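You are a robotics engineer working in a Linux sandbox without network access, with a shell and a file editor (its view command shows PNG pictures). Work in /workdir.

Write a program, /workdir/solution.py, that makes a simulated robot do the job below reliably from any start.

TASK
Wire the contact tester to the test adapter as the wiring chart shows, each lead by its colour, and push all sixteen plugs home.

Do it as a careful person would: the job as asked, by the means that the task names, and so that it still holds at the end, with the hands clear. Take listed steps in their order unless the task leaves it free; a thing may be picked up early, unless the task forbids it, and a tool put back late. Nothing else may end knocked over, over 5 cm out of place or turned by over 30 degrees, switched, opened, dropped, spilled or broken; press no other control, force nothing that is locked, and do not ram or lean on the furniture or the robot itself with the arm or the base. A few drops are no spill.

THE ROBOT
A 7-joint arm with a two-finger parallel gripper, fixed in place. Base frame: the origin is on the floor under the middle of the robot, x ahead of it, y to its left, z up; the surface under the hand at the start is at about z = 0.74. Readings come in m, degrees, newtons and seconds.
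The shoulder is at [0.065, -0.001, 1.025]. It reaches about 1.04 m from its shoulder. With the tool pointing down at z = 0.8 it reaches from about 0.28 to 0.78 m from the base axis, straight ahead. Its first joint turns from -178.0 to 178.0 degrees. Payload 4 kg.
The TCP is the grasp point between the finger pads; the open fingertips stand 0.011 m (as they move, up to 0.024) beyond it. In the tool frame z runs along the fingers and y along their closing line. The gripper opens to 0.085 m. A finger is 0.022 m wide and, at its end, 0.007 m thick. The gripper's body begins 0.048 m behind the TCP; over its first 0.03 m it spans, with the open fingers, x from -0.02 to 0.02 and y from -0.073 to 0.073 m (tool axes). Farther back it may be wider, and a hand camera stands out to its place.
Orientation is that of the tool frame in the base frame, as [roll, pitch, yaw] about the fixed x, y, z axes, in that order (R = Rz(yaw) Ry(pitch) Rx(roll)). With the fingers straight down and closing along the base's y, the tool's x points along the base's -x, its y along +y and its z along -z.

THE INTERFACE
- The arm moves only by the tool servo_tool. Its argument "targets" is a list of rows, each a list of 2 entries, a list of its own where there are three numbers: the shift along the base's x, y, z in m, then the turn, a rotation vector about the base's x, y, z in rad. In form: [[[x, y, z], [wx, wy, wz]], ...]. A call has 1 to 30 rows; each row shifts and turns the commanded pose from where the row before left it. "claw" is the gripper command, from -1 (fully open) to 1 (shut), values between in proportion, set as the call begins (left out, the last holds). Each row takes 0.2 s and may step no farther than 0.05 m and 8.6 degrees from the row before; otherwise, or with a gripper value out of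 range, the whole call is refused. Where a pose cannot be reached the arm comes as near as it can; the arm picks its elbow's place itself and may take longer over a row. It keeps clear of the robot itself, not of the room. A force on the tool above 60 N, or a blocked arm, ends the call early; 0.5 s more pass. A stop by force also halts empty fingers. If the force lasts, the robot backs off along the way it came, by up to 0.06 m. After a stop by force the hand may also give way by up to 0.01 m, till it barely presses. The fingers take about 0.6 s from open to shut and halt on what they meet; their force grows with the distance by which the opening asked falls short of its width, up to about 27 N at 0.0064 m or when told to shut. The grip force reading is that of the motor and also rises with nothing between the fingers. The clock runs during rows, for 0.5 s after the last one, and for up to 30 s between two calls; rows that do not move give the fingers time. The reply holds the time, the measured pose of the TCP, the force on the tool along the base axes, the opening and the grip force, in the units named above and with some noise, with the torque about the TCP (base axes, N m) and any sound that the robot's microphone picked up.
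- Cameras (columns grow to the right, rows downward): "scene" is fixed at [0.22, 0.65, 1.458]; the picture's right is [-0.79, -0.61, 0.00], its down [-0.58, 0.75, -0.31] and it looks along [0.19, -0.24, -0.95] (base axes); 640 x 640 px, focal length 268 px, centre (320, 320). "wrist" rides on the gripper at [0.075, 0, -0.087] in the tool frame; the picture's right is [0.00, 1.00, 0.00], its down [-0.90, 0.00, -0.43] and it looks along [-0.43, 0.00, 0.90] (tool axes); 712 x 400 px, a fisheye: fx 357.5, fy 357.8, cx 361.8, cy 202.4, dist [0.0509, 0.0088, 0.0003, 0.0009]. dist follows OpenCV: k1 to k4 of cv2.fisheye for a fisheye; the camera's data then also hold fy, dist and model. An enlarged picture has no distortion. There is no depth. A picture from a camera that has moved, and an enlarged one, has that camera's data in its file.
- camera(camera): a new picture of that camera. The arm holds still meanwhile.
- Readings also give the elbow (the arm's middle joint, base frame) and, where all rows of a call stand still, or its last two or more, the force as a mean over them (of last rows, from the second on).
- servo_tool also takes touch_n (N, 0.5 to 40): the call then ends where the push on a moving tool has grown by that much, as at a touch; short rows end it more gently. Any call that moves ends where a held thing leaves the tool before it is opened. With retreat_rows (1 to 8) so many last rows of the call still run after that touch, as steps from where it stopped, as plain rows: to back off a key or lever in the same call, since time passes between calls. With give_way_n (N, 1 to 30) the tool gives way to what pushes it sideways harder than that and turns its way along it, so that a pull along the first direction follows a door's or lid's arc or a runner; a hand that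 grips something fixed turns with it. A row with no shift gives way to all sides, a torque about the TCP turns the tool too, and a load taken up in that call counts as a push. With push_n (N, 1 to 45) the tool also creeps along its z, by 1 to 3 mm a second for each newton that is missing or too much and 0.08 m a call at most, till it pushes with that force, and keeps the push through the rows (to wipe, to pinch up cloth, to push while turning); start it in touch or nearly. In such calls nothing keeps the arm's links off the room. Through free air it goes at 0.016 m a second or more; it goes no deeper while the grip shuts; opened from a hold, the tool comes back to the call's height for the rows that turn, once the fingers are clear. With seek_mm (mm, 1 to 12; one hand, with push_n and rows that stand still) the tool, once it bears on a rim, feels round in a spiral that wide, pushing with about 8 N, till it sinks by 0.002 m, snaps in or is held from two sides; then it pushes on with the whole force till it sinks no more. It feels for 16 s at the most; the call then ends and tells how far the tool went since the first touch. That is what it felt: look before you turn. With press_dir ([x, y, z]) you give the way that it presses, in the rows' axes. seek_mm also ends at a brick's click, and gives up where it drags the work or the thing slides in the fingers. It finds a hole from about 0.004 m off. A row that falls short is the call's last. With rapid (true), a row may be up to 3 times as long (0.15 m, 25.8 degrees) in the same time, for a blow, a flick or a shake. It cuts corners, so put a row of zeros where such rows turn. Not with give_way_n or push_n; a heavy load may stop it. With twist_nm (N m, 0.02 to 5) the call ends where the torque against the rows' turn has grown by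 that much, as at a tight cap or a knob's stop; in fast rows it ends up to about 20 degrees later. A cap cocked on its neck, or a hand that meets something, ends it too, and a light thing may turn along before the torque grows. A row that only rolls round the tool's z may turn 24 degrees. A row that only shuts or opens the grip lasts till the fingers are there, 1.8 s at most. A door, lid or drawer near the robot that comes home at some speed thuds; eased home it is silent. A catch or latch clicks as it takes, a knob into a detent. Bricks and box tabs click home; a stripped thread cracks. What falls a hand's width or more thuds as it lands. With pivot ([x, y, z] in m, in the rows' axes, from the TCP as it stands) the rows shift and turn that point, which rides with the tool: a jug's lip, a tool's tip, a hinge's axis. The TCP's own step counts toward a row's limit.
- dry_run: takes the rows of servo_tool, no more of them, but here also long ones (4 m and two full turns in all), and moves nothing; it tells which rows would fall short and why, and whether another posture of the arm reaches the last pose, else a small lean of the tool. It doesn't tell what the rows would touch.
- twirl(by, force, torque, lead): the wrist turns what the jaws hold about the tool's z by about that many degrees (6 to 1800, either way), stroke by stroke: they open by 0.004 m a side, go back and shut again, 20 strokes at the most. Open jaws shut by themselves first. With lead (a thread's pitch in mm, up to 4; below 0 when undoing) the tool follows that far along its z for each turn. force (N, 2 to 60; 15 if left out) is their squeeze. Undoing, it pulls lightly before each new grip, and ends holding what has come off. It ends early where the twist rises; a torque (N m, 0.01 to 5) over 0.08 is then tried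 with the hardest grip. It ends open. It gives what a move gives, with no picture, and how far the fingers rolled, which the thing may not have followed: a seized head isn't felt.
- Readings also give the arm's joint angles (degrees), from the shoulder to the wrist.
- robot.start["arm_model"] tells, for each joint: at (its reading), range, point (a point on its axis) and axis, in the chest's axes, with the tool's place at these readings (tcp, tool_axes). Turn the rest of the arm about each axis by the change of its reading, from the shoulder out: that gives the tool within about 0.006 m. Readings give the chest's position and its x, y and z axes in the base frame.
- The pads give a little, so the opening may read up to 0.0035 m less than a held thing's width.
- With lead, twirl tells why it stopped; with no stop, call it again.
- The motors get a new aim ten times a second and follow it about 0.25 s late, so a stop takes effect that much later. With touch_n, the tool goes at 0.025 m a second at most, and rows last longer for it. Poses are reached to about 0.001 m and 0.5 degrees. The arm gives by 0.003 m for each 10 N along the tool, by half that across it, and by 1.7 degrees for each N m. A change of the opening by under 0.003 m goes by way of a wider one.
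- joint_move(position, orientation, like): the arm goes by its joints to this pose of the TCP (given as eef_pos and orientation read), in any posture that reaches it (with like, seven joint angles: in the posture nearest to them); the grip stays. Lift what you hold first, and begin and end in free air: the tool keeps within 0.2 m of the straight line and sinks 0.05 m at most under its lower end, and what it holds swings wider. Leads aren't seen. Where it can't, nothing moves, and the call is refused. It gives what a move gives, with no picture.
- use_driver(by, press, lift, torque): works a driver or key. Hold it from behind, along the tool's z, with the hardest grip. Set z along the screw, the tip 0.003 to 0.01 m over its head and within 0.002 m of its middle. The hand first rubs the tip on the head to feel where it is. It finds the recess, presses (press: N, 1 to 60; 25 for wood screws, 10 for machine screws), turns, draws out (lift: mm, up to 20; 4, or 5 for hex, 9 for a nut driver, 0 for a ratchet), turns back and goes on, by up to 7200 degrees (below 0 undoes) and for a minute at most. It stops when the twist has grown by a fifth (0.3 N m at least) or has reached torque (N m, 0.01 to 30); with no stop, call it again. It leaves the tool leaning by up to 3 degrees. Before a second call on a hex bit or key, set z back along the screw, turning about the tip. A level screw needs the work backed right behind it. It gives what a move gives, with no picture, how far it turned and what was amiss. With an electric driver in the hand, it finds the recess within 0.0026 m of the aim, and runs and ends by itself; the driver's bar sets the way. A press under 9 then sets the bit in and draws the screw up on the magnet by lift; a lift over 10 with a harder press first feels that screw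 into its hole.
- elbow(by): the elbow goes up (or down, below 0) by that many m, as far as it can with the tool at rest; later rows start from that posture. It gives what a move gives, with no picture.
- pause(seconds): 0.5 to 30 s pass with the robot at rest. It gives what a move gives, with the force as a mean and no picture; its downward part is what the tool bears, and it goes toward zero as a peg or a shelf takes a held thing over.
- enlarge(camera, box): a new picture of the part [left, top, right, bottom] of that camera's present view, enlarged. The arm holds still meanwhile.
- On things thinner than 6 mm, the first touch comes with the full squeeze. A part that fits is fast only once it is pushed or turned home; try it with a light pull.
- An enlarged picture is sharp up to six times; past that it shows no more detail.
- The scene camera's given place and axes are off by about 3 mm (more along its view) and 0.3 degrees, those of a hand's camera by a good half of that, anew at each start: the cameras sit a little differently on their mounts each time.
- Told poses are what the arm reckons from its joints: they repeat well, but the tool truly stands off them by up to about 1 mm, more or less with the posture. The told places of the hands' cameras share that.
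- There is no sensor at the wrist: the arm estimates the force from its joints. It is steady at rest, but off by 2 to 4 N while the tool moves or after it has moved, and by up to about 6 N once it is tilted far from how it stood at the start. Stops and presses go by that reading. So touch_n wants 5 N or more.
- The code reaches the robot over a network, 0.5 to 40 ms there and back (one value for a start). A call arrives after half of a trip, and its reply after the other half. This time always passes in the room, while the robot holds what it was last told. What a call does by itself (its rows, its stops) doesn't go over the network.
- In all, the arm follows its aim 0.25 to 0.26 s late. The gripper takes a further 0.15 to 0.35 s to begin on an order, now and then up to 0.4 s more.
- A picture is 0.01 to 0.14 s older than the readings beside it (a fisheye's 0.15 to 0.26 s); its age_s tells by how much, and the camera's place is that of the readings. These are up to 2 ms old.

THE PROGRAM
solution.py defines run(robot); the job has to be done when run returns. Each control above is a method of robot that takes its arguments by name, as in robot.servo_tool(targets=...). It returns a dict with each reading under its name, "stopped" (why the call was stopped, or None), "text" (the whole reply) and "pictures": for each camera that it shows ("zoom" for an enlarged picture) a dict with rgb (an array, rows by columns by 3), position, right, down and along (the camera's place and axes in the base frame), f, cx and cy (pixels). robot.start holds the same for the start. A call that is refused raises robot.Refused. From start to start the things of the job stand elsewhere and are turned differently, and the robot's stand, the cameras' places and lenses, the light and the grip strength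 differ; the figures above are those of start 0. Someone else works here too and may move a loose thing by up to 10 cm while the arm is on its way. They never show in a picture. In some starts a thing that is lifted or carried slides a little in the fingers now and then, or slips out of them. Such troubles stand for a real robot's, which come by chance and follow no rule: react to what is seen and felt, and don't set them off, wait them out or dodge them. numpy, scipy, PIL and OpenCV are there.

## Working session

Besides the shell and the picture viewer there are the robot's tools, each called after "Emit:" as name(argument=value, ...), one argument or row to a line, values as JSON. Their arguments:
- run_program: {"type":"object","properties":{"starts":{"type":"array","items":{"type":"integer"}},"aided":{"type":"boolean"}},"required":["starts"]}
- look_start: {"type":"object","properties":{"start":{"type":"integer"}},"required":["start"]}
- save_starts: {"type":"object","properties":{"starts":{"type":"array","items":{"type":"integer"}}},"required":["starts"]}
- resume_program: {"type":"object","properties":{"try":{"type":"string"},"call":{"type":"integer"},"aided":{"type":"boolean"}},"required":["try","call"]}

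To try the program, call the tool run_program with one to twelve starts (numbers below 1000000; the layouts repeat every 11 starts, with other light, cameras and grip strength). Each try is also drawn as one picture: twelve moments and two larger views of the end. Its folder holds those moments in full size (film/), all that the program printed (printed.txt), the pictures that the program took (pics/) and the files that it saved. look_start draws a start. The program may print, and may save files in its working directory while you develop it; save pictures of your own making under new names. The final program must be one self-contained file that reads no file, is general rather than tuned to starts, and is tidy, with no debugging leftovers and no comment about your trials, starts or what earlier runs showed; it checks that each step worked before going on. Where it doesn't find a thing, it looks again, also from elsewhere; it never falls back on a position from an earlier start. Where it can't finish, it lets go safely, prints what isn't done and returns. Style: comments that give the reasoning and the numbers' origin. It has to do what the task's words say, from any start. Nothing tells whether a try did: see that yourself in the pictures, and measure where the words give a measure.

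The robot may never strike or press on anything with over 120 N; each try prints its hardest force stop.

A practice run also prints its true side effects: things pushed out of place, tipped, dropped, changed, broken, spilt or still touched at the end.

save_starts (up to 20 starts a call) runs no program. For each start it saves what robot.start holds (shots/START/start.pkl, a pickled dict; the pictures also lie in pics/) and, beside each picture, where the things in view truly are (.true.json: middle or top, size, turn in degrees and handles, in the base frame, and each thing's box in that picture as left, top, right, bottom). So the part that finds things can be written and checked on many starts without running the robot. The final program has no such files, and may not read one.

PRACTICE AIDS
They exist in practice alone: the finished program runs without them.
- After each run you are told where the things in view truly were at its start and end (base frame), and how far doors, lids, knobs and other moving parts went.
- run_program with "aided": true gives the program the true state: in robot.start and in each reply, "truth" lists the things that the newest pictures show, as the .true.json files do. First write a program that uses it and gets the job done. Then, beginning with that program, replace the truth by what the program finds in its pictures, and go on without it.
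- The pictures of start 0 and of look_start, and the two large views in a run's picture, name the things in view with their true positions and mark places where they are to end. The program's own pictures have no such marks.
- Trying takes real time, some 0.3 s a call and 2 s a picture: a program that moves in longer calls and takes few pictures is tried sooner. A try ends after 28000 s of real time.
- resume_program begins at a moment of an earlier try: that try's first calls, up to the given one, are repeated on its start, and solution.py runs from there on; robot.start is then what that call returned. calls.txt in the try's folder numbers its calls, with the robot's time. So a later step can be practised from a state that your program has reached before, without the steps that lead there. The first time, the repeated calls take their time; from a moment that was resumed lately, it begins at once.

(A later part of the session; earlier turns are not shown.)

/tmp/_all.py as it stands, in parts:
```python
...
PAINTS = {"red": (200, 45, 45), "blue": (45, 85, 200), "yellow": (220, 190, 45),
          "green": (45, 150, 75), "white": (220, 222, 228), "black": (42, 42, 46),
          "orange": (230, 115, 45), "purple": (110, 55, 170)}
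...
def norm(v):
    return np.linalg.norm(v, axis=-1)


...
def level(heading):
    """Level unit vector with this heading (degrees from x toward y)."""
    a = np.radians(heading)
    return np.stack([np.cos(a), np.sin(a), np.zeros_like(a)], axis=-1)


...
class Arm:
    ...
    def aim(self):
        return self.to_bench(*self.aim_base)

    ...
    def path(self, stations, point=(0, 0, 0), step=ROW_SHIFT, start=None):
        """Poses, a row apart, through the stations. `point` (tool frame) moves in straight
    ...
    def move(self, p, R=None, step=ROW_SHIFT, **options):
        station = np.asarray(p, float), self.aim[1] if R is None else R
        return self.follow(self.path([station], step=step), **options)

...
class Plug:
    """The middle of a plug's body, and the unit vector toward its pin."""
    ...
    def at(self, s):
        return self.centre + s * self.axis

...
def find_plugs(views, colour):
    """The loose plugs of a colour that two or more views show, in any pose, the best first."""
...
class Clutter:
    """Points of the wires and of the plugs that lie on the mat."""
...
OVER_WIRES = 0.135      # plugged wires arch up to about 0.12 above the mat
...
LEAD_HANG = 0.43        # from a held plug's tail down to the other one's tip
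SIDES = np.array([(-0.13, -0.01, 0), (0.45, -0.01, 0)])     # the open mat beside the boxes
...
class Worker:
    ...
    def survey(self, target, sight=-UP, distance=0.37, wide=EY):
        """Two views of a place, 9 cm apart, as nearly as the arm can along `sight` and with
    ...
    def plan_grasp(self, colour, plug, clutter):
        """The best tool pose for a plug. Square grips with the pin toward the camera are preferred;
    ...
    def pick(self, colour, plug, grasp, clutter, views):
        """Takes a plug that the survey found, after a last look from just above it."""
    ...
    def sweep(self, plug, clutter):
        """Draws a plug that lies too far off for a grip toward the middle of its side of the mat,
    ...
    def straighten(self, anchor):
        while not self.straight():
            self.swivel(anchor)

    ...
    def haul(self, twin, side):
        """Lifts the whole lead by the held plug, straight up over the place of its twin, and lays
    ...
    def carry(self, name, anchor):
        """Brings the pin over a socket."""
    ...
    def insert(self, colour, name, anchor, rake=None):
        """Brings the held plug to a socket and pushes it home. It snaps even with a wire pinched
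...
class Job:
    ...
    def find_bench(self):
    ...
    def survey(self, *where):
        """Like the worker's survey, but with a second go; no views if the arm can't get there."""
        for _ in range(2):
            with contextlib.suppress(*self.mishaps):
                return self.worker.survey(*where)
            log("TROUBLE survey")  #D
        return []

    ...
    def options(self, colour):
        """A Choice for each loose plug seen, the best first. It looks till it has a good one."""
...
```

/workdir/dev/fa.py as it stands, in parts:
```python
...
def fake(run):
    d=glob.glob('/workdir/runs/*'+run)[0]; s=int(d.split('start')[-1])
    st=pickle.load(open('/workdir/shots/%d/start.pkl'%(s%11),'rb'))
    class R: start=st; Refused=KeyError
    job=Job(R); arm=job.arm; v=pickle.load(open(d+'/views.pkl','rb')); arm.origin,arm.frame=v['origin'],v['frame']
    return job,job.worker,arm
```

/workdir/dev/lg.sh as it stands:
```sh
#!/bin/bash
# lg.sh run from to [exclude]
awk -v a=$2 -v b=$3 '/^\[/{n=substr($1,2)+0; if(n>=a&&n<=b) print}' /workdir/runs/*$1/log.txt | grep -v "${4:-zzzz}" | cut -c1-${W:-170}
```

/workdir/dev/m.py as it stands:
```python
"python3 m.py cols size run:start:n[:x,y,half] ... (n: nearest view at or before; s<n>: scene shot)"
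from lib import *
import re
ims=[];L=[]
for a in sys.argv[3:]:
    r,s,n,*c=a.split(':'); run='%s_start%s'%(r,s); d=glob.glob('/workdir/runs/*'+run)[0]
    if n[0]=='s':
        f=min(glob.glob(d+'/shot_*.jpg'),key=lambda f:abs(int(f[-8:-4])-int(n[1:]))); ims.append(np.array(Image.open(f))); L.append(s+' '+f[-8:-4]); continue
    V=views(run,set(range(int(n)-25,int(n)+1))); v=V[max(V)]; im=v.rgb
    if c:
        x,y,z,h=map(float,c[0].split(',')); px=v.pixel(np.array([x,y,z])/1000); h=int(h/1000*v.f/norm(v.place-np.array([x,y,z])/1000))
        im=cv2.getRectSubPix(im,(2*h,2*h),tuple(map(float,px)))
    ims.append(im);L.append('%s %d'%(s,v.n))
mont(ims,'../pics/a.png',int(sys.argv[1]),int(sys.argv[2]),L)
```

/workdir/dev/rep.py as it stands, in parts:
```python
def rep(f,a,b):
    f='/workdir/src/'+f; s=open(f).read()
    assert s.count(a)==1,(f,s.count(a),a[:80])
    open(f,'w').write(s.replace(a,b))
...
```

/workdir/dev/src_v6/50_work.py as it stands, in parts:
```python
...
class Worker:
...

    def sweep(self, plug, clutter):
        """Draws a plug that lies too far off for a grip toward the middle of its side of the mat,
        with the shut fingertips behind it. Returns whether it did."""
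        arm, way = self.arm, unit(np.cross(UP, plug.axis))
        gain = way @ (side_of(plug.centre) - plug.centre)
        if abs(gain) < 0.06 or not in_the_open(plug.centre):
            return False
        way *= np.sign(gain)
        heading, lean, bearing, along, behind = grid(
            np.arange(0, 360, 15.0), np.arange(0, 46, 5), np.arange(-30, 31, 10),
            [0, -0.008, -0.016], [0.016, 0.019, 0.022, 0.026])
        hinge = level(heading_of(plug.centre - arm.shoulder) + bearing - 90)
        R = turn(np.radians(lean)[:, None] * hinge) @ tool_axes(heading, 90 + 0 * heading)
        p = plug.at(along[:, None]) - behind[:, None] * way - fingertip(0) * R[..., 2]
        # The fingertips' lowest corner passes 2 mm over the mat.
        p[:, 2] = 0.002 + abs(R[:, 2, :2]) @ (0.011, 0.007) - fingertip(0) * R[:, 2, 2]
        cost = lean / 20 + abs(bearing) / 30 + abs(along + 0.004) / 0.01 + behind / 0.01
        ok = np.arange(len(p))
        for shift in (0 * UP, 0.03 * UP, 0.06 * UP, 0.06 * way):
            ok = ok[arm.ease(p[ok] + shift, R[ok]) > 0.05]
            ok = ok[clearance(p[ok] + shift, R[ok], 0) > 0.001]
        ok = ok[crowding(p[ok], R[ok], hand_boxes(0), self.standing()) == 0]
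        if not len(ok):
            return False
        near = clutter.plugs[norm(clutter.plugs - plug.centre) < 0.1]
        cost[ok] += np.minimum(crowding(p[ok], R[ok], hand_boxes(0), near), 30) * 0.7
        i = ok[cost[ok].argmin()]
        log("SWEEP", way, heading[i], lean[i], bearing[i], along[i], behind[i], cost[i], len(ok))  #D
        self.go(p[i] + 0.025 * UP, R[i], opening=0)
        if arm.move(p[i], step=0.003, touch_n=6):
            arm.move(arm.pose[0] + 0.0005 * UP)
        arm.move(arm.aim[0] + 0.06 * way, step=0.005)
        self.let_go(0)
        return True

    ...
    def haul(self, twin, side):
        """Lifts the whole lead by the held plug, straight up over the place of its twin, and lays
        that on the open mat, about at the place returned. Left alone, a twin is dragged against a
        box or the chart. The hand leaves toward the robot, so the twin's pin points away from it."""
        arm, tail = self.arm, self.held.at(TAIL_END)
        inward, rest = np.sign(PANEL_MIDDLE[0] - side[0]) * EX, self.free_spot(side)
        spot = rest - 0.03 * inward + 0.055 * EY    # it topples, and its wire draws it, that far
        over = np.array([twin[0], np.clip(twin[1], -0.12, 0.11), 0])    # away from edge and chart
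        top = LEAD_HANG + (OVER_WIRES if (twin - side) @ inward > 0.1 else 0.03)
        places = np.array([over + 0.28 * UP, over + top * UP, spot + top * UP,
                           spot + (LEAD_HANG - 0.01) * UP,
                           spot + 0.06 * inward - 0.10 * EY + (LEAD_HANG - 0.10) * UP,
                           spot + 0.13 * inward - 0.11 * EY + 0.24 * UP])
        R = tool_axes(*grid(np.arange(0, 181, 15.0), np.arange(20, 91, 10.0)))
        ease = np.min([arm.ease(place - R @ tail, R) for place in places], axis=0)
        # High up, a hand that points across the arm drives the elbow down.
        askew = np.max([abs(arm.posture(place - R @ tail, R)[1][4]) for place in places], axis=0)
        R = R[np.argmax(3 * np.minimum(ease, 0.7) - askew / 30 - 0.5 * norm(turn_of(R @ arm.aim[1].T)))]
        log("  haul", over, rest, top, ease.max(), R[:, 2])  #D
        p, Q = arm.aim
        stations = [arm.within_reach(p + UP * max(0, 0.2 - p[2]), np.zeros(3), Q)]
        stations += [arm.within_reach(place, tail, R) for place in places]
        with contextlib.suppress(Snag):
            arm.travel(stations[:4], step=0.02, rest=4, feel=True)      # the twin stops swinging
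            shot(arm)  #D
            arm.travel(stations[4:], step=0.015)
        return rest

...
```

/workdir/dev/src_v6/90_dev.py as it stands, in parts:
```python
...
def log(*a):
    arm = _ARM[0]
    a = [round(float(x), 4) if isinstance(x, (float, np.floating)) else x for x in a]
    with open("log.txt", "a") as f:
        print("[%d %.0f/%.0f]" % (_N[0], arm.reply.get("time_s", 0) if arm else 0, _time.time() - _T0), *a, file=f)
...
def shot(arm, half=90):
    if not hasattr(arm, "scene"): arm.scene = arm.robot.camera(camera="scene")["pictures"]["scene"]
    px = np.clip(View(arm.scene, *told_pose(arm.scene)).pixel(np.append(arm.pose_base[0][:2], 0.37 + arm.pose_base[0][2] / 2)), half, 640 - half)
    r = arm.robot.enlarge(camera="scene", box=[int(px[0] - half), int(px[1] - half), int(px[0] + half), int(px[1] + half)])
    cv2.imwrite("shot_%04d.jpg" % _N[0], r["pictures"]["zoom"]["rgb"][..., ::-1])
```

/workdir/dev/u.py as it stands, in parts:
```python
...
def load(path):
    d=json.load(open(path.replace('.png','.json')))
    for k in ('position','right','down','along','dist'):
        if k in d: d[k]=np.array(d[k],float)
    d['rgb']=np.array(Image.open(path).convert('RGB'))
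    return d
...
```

View /workdir/pics/a.png

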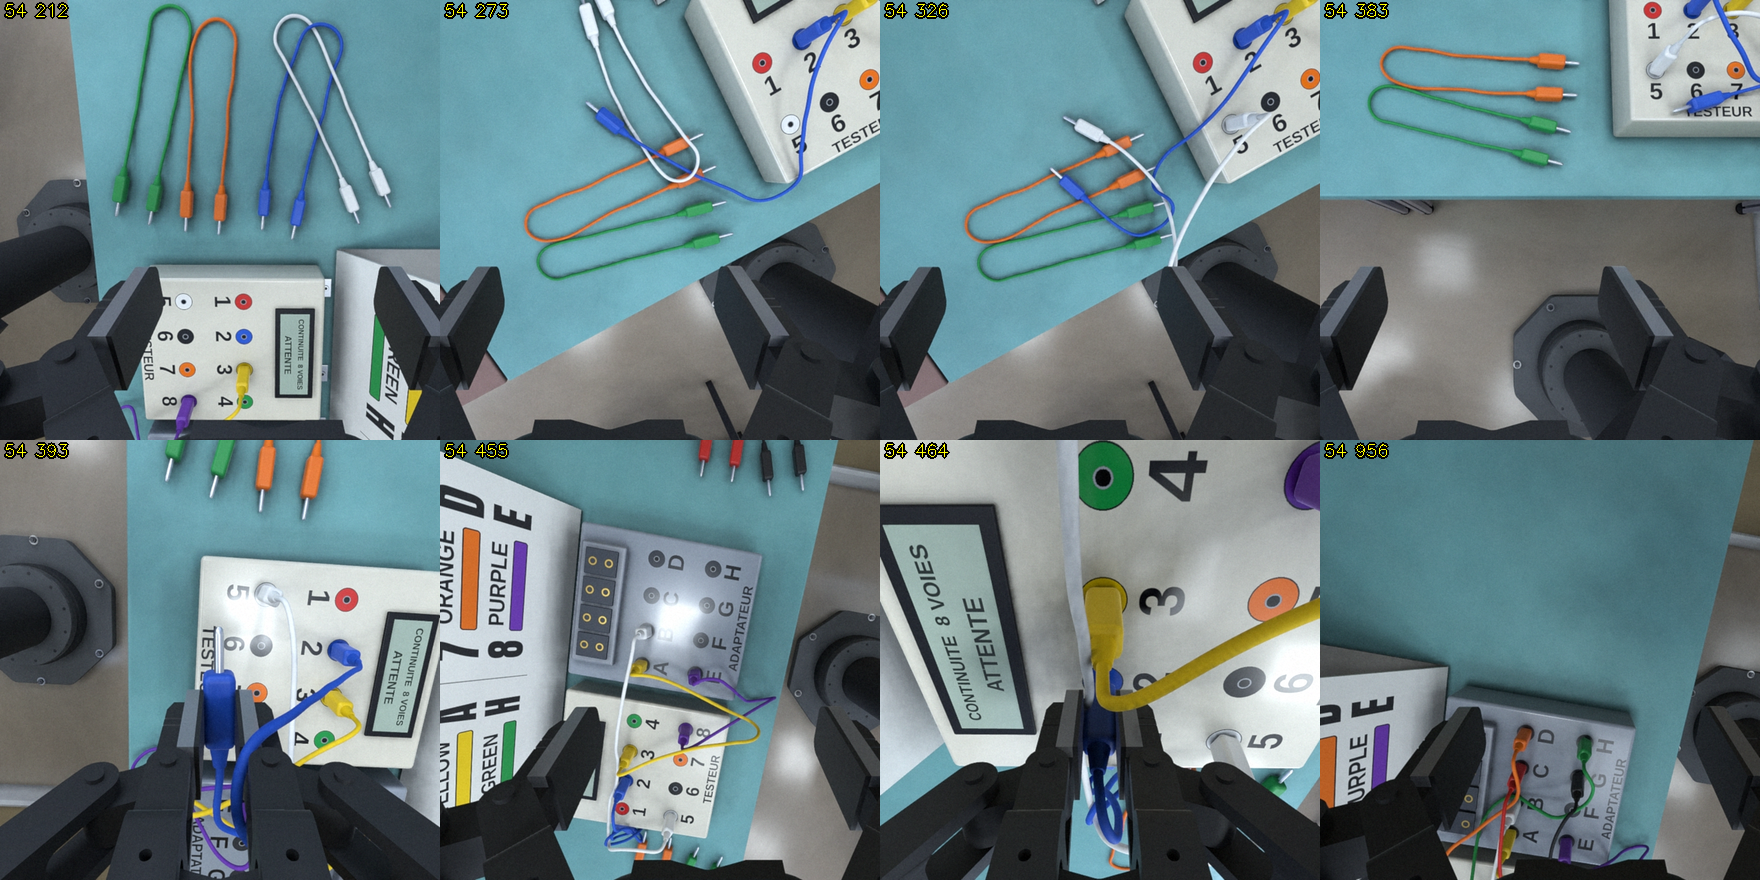

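```bash
cd /workdir; grep "survey" runs/025_start50/log.txt | head -14; cd dev;  python3 m.py 2 750 025:54:212:-240,70,3,70 025:50:61:590,70,3,90; cat t9.py
```

```text
[7 12/15] survey [0.1605 0.1954 0.1266] 90.0 50.0 0.861
[11 16/21] survey [-0.13 -0.01  0.  ] 180.0 75.0 -0.0992
[15 22/27] survey [ 0.45 -0.01  0.  ] 30.0 75.0 1.3626
[20 29/60] survey [ 0.45 -0.01  0.  ] 30.0 75.0 0.1109
[35 66/101] survey [ 0.45 -0.01  0.  ] 30.0 75.0 1.9783
[45 98/128] survey [ 0.45 -0.01  0.  ] 30.0 75.0 0.621
[49 102/134] survey [ 0.263 -0.033  0.05 ] 10.0 75.0 -0.1977
[54 107/141] survey [ 0.063 -0.033  0.05 ] 10.0 75.0 -0.3864
[58 111/146] survey [ 0.45 -0.13  0.  ] 0.0 70.0 1.9574
[62 116/151] survey [0.57 0.11 0.  ] 20.0 55.0 2.2174
[66 120/158] survey [-0.13 -0.01  0.  ] 30.0 75.0 0.5388
[81 158/180] survey [ 0.45 -0.01  0.  ] 30.0 75.0 0.4348
[85 162/186] survey [ 0.263 -0.033  0.05 ] 10.0 75.0 -0.1977
[89 166/190] survey [ 0.063 -0.033  0.05 ] 10.0 75.0 -0.3864
from lib import *
import re,time
for run in sorted(glob.glob('/workdir/runs/%s*'%sys.argv[1])):
    L=[];done=collections.Counter()
    for l in open(run+'/log.txt'):
        m=re.match(r'\[(\d+) \S+\s+(.*)',l)
        if not m: continue
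        w=m[2].split()
        if w[0]=='RESULT': done[w[1]]+=1
        if len(w)>2 and w[1]=='x' and w[2]!='[]' and done[w[0]]: L.append((int(m[1]),w[0],[c for c in PAINTS if done[c]<2 and c!=w[0]]))
    V=views(run.split('/')[-1],{n-k for n,_,_ in L for k in range(6)})
    for n,c,others in L:
        vs=[V[k] for k in sorted(V) if n-5<=k<=n][-2:]
        for o in others:
            r=[]
            for v in vs: lies_on.last=0; lies_on(v,o,c); r.append(round(lies_on.last,1))
            if max(r)>3: print(run[-12:],n,o,'on',c,r,flush=True)
```

View /workdir/pics/a.png

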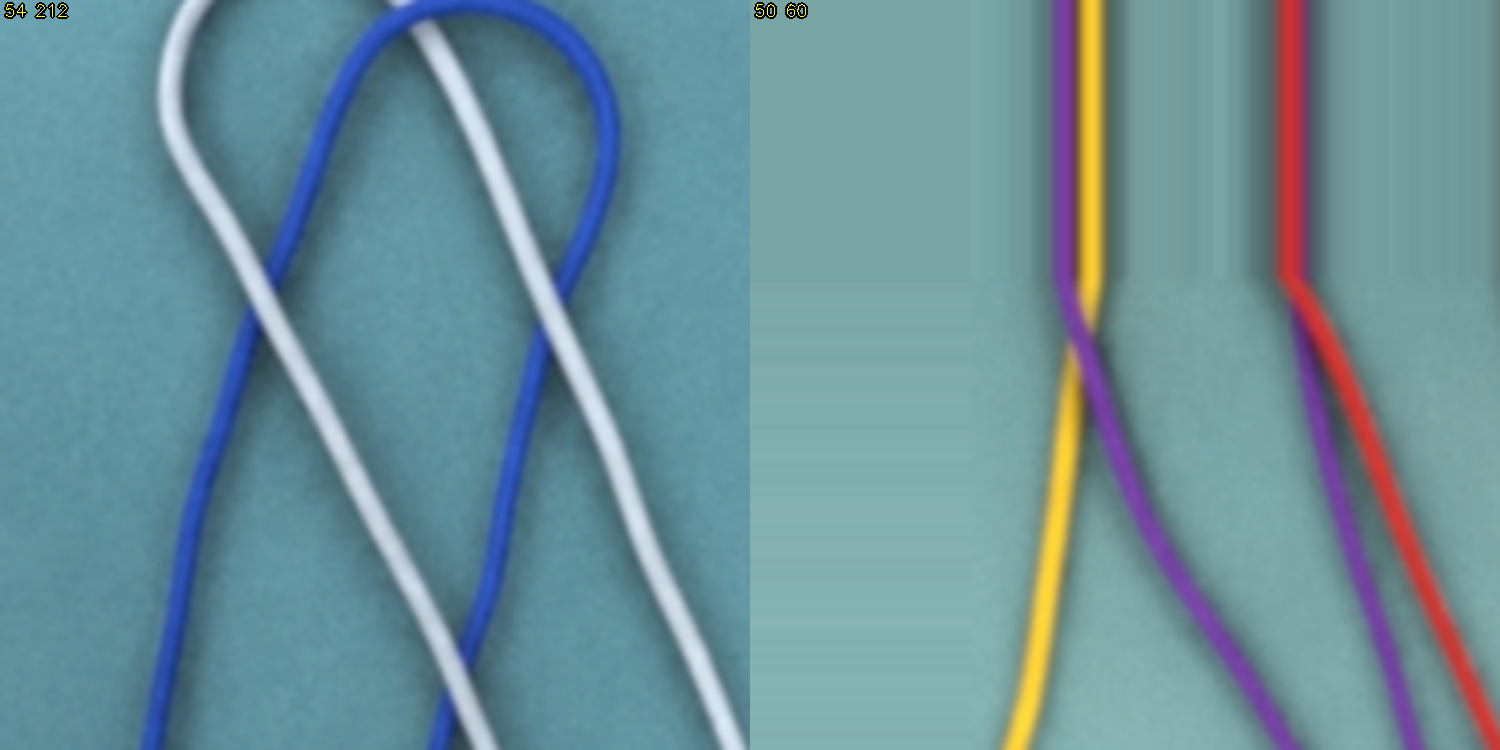

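```bash
cd /workdir/dev;  python3 m.py 2 750 025:50:64:590,70,3,90 025:50:66:590,70,3,90
```

```text
(no output)
```

View /workdir/pics/a.png

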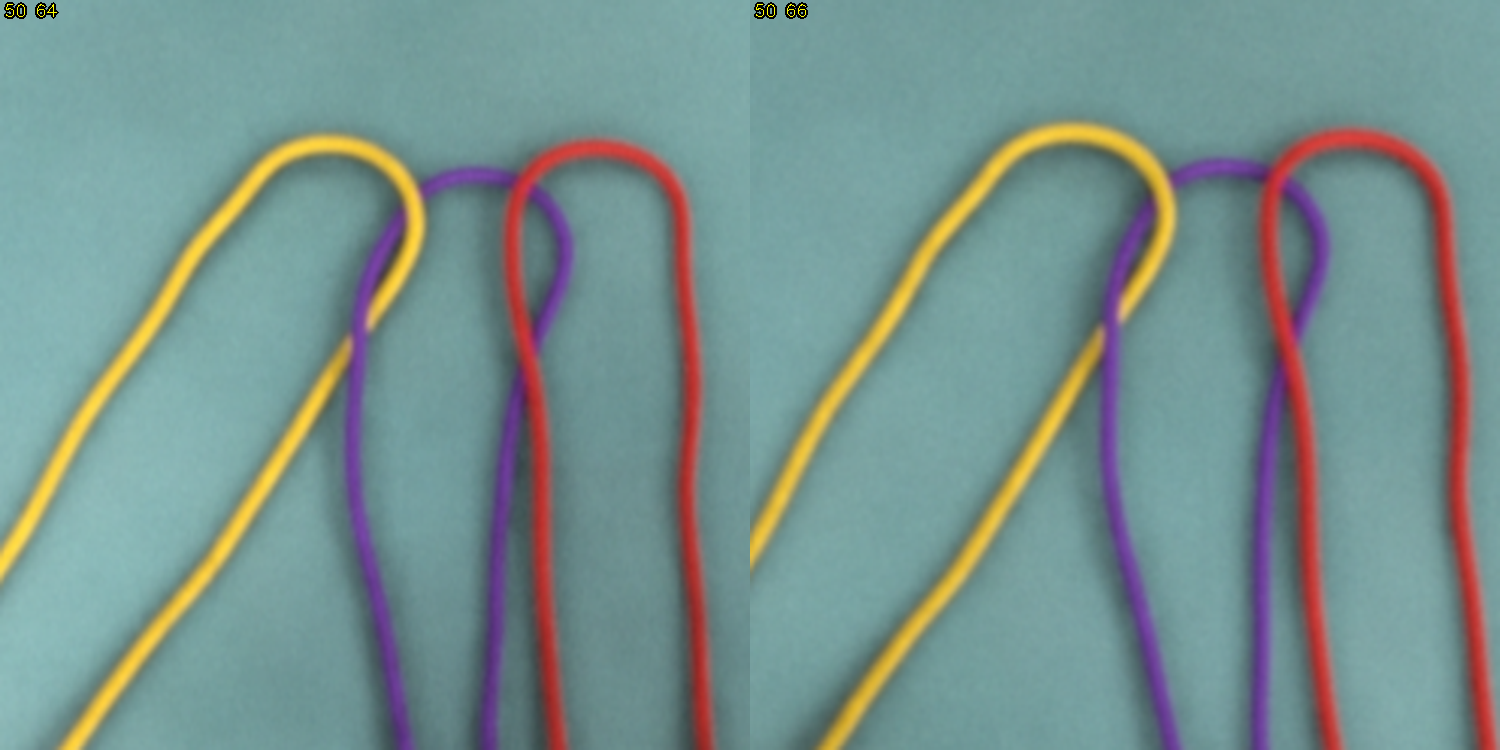

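```bash
cd /workdir; ls runs/025_start39/shot* | head -3; ls runs/025_start54/shot* | head -6; ls runs/024_start39/shot* | head -2; ls runs/024_start43/shot* | head -5; W=200 dev/lg.sh 025_start54 212 240 "survey\|peck\|ring\|HEARD\|sharp\|x \[\]"; cd dev; python3 m.py 3 560 025:39:s43 025:54:s230 024:39:s43 025:39:83:490,4,5,50 025:54:273:-120,0,5,70 025:54:326:-110,-50,5,90
```

```text
runs/025_start39/shot_0045.jpg
runs/025_start39/shot_0122.jpg
runs/025_start39/shot_0156.jpg
runs/025_start54/shot_0045.jpg
runs/025_start54/shot_0142.jpg
runs/025_start54/shot_0230.jpg
runs/025_start54/shot_0288.jpg
runs/025_start54/shot_0301.jpg
runs/025_start54/shot_0392.jpg
runs/024_start39/shot_0044.jpg
runs/024_start39/shot_0135.jpg
runs/024_start43/shot_0043.jpg
runs/024_start43/shot_0129.jpg
runs/024_start43/shot_0215.jpg
runs/024_start43/shot_0297.jpg
runs/024_start43/shot_0383.jpg
[212 489/568] blue x [Plug([-92.2  63.    6.5] h-11 up0 s0.88), Plug([-103.8   23.7    6.5] h-4 up0 s0.85)]
[212 489/570]   grasp Plug([-92.2  63.    6.5] h-11 up0 s0.88) pitch 90 skew 0 lean 0 lift 0.0 ease 0.3148 cost 4.2557
[212 489/570]   grasp Plug([-103.8   23.7    6.5] h-4 up0 s0.85) pitch 90 skew 0 lean 0 lift 0.0 ease 0.948 cost 1.6559
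[215 499/575]   close Plug([-105.2   23.3    6.5] h-5 up0 s0.85) 0.9296
[215 499/575]   grasp Plug([-105.2   23.3    6.5] h-5 up0 s0.85) pitch 90 skew 0 lean 0 lift 0.0 ease 0.9428 cost 1.6715
[219 504/578]   gripped 0.0132 [-0.0008 -0.0006 -0.0003] [-0.8553  0.1225  2.89  ] [  74.6   65.9   15.7   47.7  -15.5   67.9 -111.5] 20.8
[219 504/578]   swivel 0.044 0.9468 90.1006
[222 515/592]   swivelled [-1.9072 -0.871   0.6233] [-3.1848 -1.0523  1.3   ] 11.523 0.0128
[225 518/598]   held [-9.  -0.2 20.6] 21.8 0.65 moved [-0.8 -0.3 -4.3] 10.3 0.0128 guess -0.0024 -0.0 0.0231 11.523
[225 518/598]   haul [-0.0922  0.063   0.    ] [-0.13  0.03  0.  ] 0.46 1.0 [ 0.2241  0.8365 -0.5   ]
[232 546/636]   stance 2 0.0 1.0 2.6864
[236 554/647]   held [-8.5 -0.1 20.1] 18.8 0.62 moved [-1.1  0.4  0.1] -2.9 0.0128 guess -0.009 -0.0002 0.0206 21.775
```

View /workdir/pics/a.png

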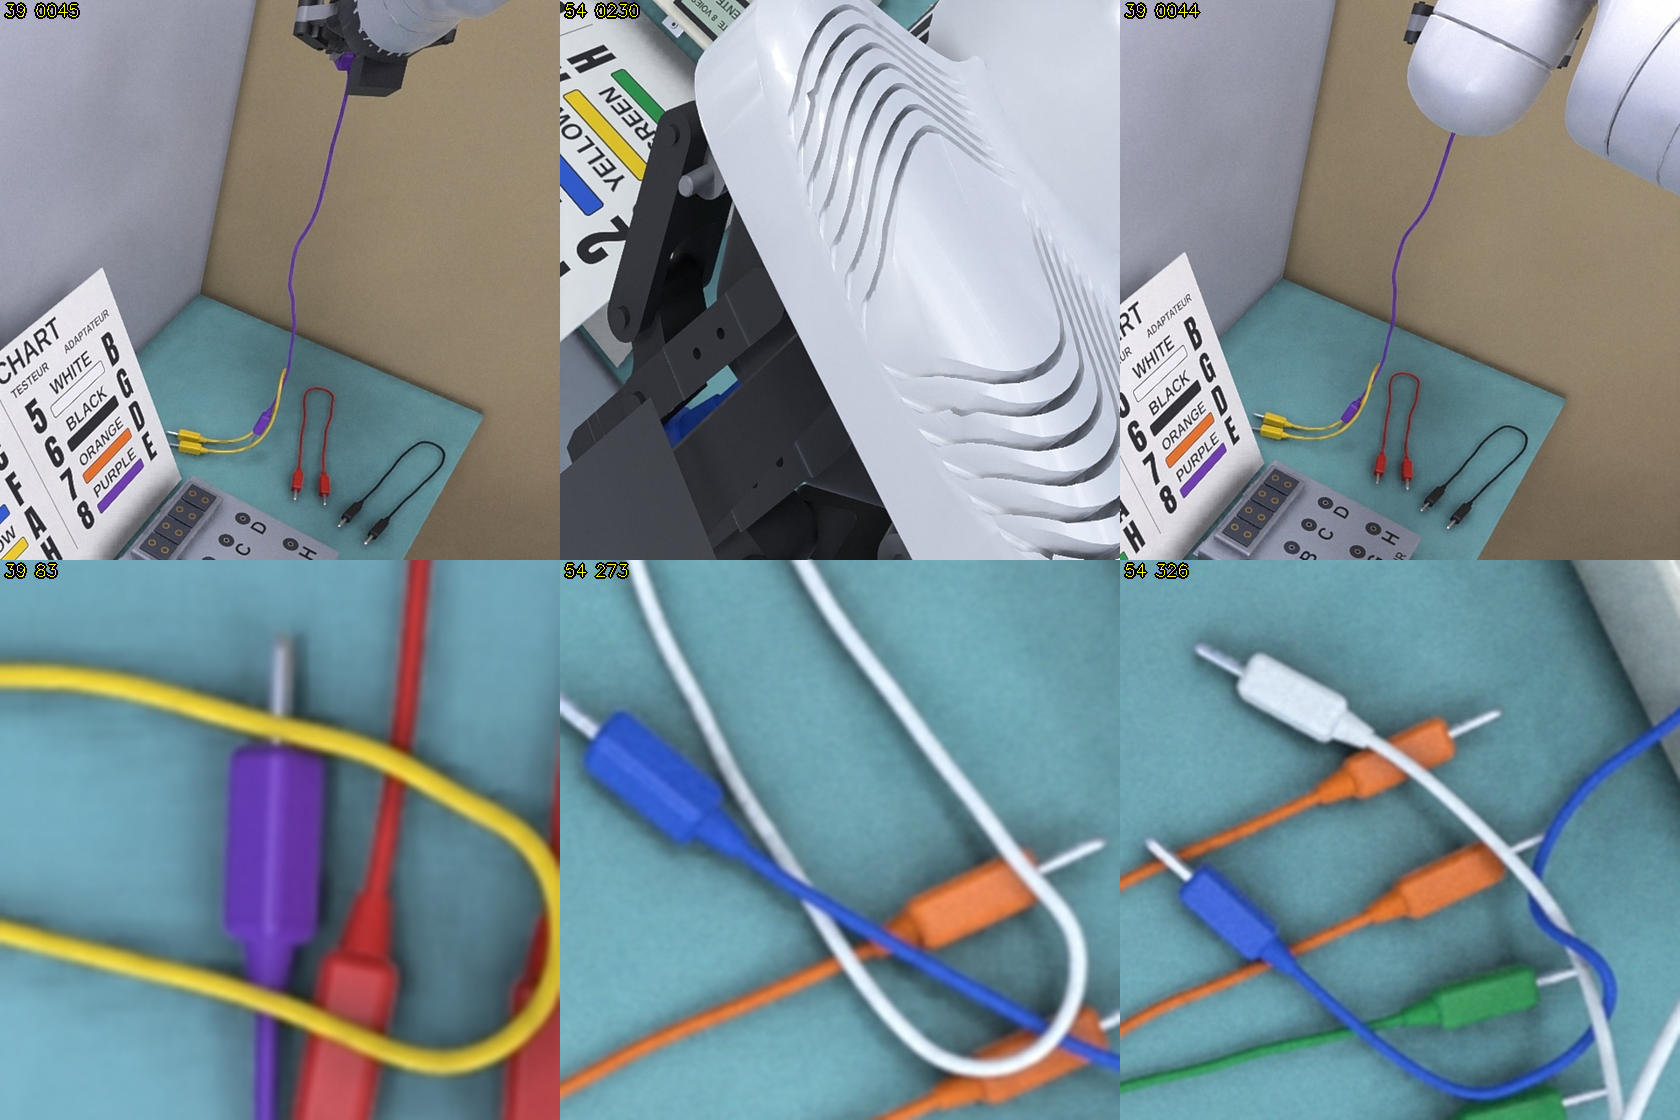

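```bash
cd /workdir/dev; cat fa.py; cat lib.py | head -40; cat > t13.py <<'E'
from fa import *
for run in ['025_start50','025_start49','025_start54']:
    arm,w=fake(run) if isinstance(fake(run),tuple) else (fake(run),None)
    w=w or Worker(arm)
    print(run,arm.shoulder)
    class C:
        def around(s,p): return np.zeros((0,3)),np.zeros((0,3))
    hs=[90,120,140,160,180,200,220,240]
    print('     ',hs)
    for y in (0.15,0.11,0.07,0.03,-0.01,-0.05):
        r=[]
        for h in hs:
            g=w.plan_grasp('yellow',Plug(np.array([0.44,y,0.0065]),level(float(h))),C())
            r.append(round(float(g.cost),1) if g else None)
        print(y,r,flush=True)
    break
E
timeout 550 python3 t13.py
```

```text
from lib import *
def fake(run):
    d=glob.glob('/workdir/runs/*'+run)[0]; s=int(d.split('start')[-1])
    st=pickle.load(open('/workdir/shots/%d/start.pkl'%(s%11),'rb'))
    class R: start=st; Refused=KeyError
    job=Job(R); arm=job.arm; v=pickle.load(open(d+'/views.pkl','rb')); arm.origin,arm.frame=v['origin'],v['frame']
    return job,job.worker,arm
import glob, pickle, json, os, sys
_src=''.join(open(f).read() for f in sorted(glob.glob('/workdir/src/[1-8]*.py')))
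open('/tmp/_all.py','w').write(_src)
exec(compile(_src,'/tmp/_all.py','exec'))
from u import mont, Image
np.set_printoptions(precision=4,suppress=True,linewidth=180,legacy='1.25')
def log(*a): pass
def dump(*a): pass
def views(run,only=None):
    "dict call number -> View of a try"
    run=glob.glob('/workdir/runs/*'+run)[0]
    fs=sorted(glob.glob(run+'/pics/*_zoom.json'),key=lambda f:int(os.path.basename(f).split('_')[0])); J=[json.load(open(f)) for f in fs]
    out={};k=0
    with open(run+'/views.pkl','rb') as f:
        while True:
            try: d=pickle.load(f)
            except EOFError: break
            pb=d['origin']+d['frame']@d['place']
            while not (abs(J[k]['f']-d['f'])<.06 and abs(J[k]['cx']-d['cx'])<.06 and abs(J[k]['cy']-d['cy'])<.06 and norm(pb-J[k]['position'])<0.012): k+=1
            if only is None or d['n'] in only:
                d['rgb']=np.array(Image.open(fs[k][:-4]+'png').convert('RGB'))
                v=View(d,d['place'],d['axes']);v.tool=d['tool'];v.opening=d['opening'];v.d=d;v.n=d['n'];out[d['n']]=v
            k+=1
    return outTraceback (most recent call last):
  File "/workdir/dev/t13.py", line 3, in <module>
    arm,w=fake(run) if isinstance(fake(run),tuple) else (fake(run),None)
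    ^^^^^
ValueError: too many values to unpack (expected 2)
```

```bash
cd /workdir/dev; cat > t13.py <<'E'
from fa import *
class C:
    def around(s,p): return np.zeros((0,3)),np.zeros((0,3))
for run in ['025_start50']:
    job,w,arm=fake(run)
    print(run,arm.shoulder)
    hs=[90,120,140,160,180,200,220,240]
    print('     ',hs)
    for y in (0.15,0.11,0.07,0.03,-0.01,-0.05):
        r=[]
        for h in hs:
            g=w.plan_grasp('yellow',Plug(np.array([0.44,y,0.0065]),level(float(h))),C())
            r.append(round(float(g.cost),1) if g else None)
        print(y,r,flush=True)
E
timeout 550 python3 t13.py
```

```text
025_start50 [ 0.0189 -0.5928  0.2844]
      [90, 120, 140, 160, 180, 200, 220, 240]
0.15 [1.7, 3.4, 7.8, None, None, None, 19.7, 13.7]
0.11 [0.6, 2.1, 5.8, 11.7, 16.5, 20.1, 16.8, 12.1]
0.07 [0.3, 1.1, 4.1, 9.0, 9.5, 9.4, 10.7, 11.6]
0.03 [0.2, 1.1, 3.2, 6.3, 6.8, 6.1, 6.8, 7.6]
-0.01 [0.6, 0.2, 1.6, 4.8, 4.3, 4.3, 5.2, 7.3]
-0.05 [0.8, 0.2, 1.1, 2.4, 2.4, 3.0, 4.5, 5.0]
```

```bash
cd /workdir; cat dev/rep.py; cat > /tmp/ed1.py <<'E'
import sys; sys.path.insert(0,'/workdir/dev')
from rep import *
W='50_work'
rep(W,'''        over = np.array([twin[0], np.clip(twin[1], -0.12, 0.11), 0])    # away from edge and chart
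        top = LEAD_HANG + (OVER_WIRES if (twin - side) @ inward > 0.1 else 0.03)
''','''        over = np.array([twin[0], np.clip(twin[1], -0.12, 0.11), 0])    # away from edge and chart
        top = LEAD_HANG + (OVER_WIRES if (twin - side) @ inward > 0.1 else 0.04)
''')
rep(W,'''    def sweep(self, plug, clutter):''','''    def sweep(self, plug, clutter, S=-0.034, D=0.045):''')
rep(W,'''[0, -0.008, -0.016], [0.016, 0.019, 0.022, 0.026])''','''[S, S + 0.004], [0.016, 0.019, 0.022, 0.026])''')
rep(W,'''abs(along + 0.004) / 0.01''','''abs(along - S) / 0.004''')
rep(W,'''arm.move(arm.aim[0] + 0.06 * way, step=0.005)''','''arm.move(arm.aim[0] + D * way, step=0.005)''')
rep(W,'''p[:, 2] = 0.002 + abs''','''p[:, 2] = 0.0012 + abs''')
rep(W,'''R[ok], 0) > 0.001]''','''R[ok], 0) > 0.0005]''')
E
python3 /tmp/ed1.py; cat > dev/e14.py <<'E'

def run(robot):
    job = Job(robot); job.find_bench(); w, arm = job.worker, job.arm
    job.chart = dict(zip(PAINTS, zip("12345678", "CFAHBGDE")))
    job.sides = {c: SIDES[int(c in ("red", "yellow", "black", "purple"))] for c in PAINTS}
    key = int(robot.start["pictures"]["scene"]["rgb"].sum()); log("key", key)
    mode = MODES.get(key)
    if mode[0] == "sweep":
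        for colour, k in [("yellow", 0), ("yellow", 1), ("purple", 0), ("red", 0)]:
            views = job.survey(SIDES[1]); plugs = sorted(find_plugs(views, colour)[:2], key=lambda p: p.centre[1]); log(colour, "before", plugs)
            if len(plugs) > k:
                q = plugs[k]; SIDES[1, 1] -= 0.2; r = w.sweep(q, Clutter(views), *mode[1:]); SIDES[1, 1] += 0.2
                views = job.survey(SIDES[1]); plugs = find_plugs(views, colour)[:2]; log(colour, "after", r, plugs)
                cl = Clutter(views)
                for q in plugs: w.plan_grasp(colour, q, cl)
    else:
        colour = mode[1]; side = job.sides[colour]
        choices = job.options(colour); _, plug, grasp, clutter, views = choices[0]
        w.pick(colour, plug, grasp, clutter, views); w.straighten(None)
        twin = choices[1].plug
        w.haul(twin.at(-0.17), side)
        w.carry(mode[2], None); shot(arm, 150)
        w.insert(colour, mode[2], None)
        job.options(colour)
import pickle as _p
E
python3 - <<'E'
import pickle
M={6:("sweep",-0.034,0.045),17:("sweep",-0.048,0.055),5:("sweep",-0.034,0.045),16:("sweep",-0.048,0.055),28:("haul","purple","E"),39:("haul","purple","E"),10:("haul","blue","2"),32:("haul","blue","2")}
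import os
print([s for s in M if not os.path.exists('/workdir/shots/%d/start.pkl'%s)])
E
```

```text
def rep(f,a,b):
    f='/workdir/src/'+f; s=open(f).read()
    assert s.count(a)==1,(f,s.count(a),a[:80])
    open(f,'w').write(s.replace(a,b))
def between(f,a,z,b):
    "replaces from a up to (not including) z"
    f='/workdir/src/'+f; s=open(f).read()
    assert s.count(a)==1,(f,s.count(a),a[:80])
    i=s.index(a); j=s.index(z,i+1) if z else len(s)
    open(f,'w').write(s[:i]+b+s[j:])
[28, 39, 32]Traceback (most recent call last):
  File "/tmp/ed1.py", line 4, in <module>
    rep(W,'''        over = np.array([twin[0], np.clip(twin[1], -0.12, 0.11), 0])    # away from edge and chart
    ~~~^^^^^^^^^^^^^^^^^^^^^^^^^^^^^^^^^^^^^^^^^^^^^^^^^^^^^^^^^^^^^^^^^^^^^^^^^^^^^^^^^^^^^^^^^^^^^^^^^^^^^^^^
            top = LEAD_HANG + (OVER_WIRES if (twin - side) @ inward > 0.1 else 0.03)
            ^^^^^^^^^^^^^^^^^^^^^^^^^^^^^^^^^^^^^^^^^^^^^^^^^^^^^^^^^^^^^^^^^^^^^^^^
    ''','''        over = np.array([twin[0], np.clip(twin[1], -0.12, 0.11), 0])    # away from edge and chart
    ^^^^^^^^^^^^^^^^^^^^^^^^^^^^^^^^^^^^^^^^^^^^^^^^^^^^^^^^^^^^^^^^^^^^^^^^^^^^^^^^^^^^^^^^^^^^^^^^^^^^^^^^^
            top = LEAD_HANG + (OVER_WIRES if (twin - side) @ inward > 0.1 else 0.04)
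            ^^^^^^^^^^^^^^^^^^^^^^^^^^^^^^^^^^^^^^^^^^^^^^^^^^^^^^^^^^^^^^^^^^^^^^^^
    ''')
    ^^^^
  File "/workdir/dev/rep.py", line 2, in rep
    f='/workdir/src/'+f; s=open(f).read()
                           ~~~~^^^
FileNotFoundError: [Errno 2] No such file or directory: '/workdir/src/50_work'
```

Emit:
save_starts(
  starts=[28,39,32],
)

```text
shots/28: start.pkl, pics/000_scene.true.json, pics/000_wrist.true.json
shots/39: start.pkl, pics/000_scene.true.json, pics/000_wrist.true.json
shots/32: start.pkl, pics/000_scene.true.json, pics/000_wrist.true.json
```

```bash
cd /workdir; sed -i "s/W='50_work'/W='50_work.py'/" /tmp/ed1.py; python3 /tmp/ed1.py; cat > dev/modes.py <<'E'
import pickle,sys
def write(f,M):
    K={}
    for s,m in M.items():
        p=pickle.load(open('/workdir/shots/%d/start.pkl'%s,'rb'))['pictures']['scene']
        K[tuple(float(x) for x in p['position'])]=m
    src=open(f).read().split('#MODES')[0]
    open(f,'w').write(src+'#MODES\nMODES=%r\ndef mode_of(robot): return MODES[min(MODES,key=lambda k:norm(np.array(k)-robot.start["pictures"]["scene"]["position"]))]\n'%K)
    print(len(K))
E
sed -i 's/^    key = int.*$//; s/mode = MODES.get(key)/mode = mode_of(robot); log(mode)/; s/^import pickle as _p//' dev/e14.py
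cd dev; python3 -c "
import modes
modes.write('e14.py',{6:('sweep',-0.034,0.045),17:('sweep',-0.048,0.055),5:('sweep',-0.034,0.045),16:('sweep',-0.048,0.055),28:('haul','purple','E'),39:('haul','purple','E'),10:('haul','blue','2'),32:('haul','blue','2')})"; cd ..; dev/mk.sh dev/e14.py
```

```text
7
```

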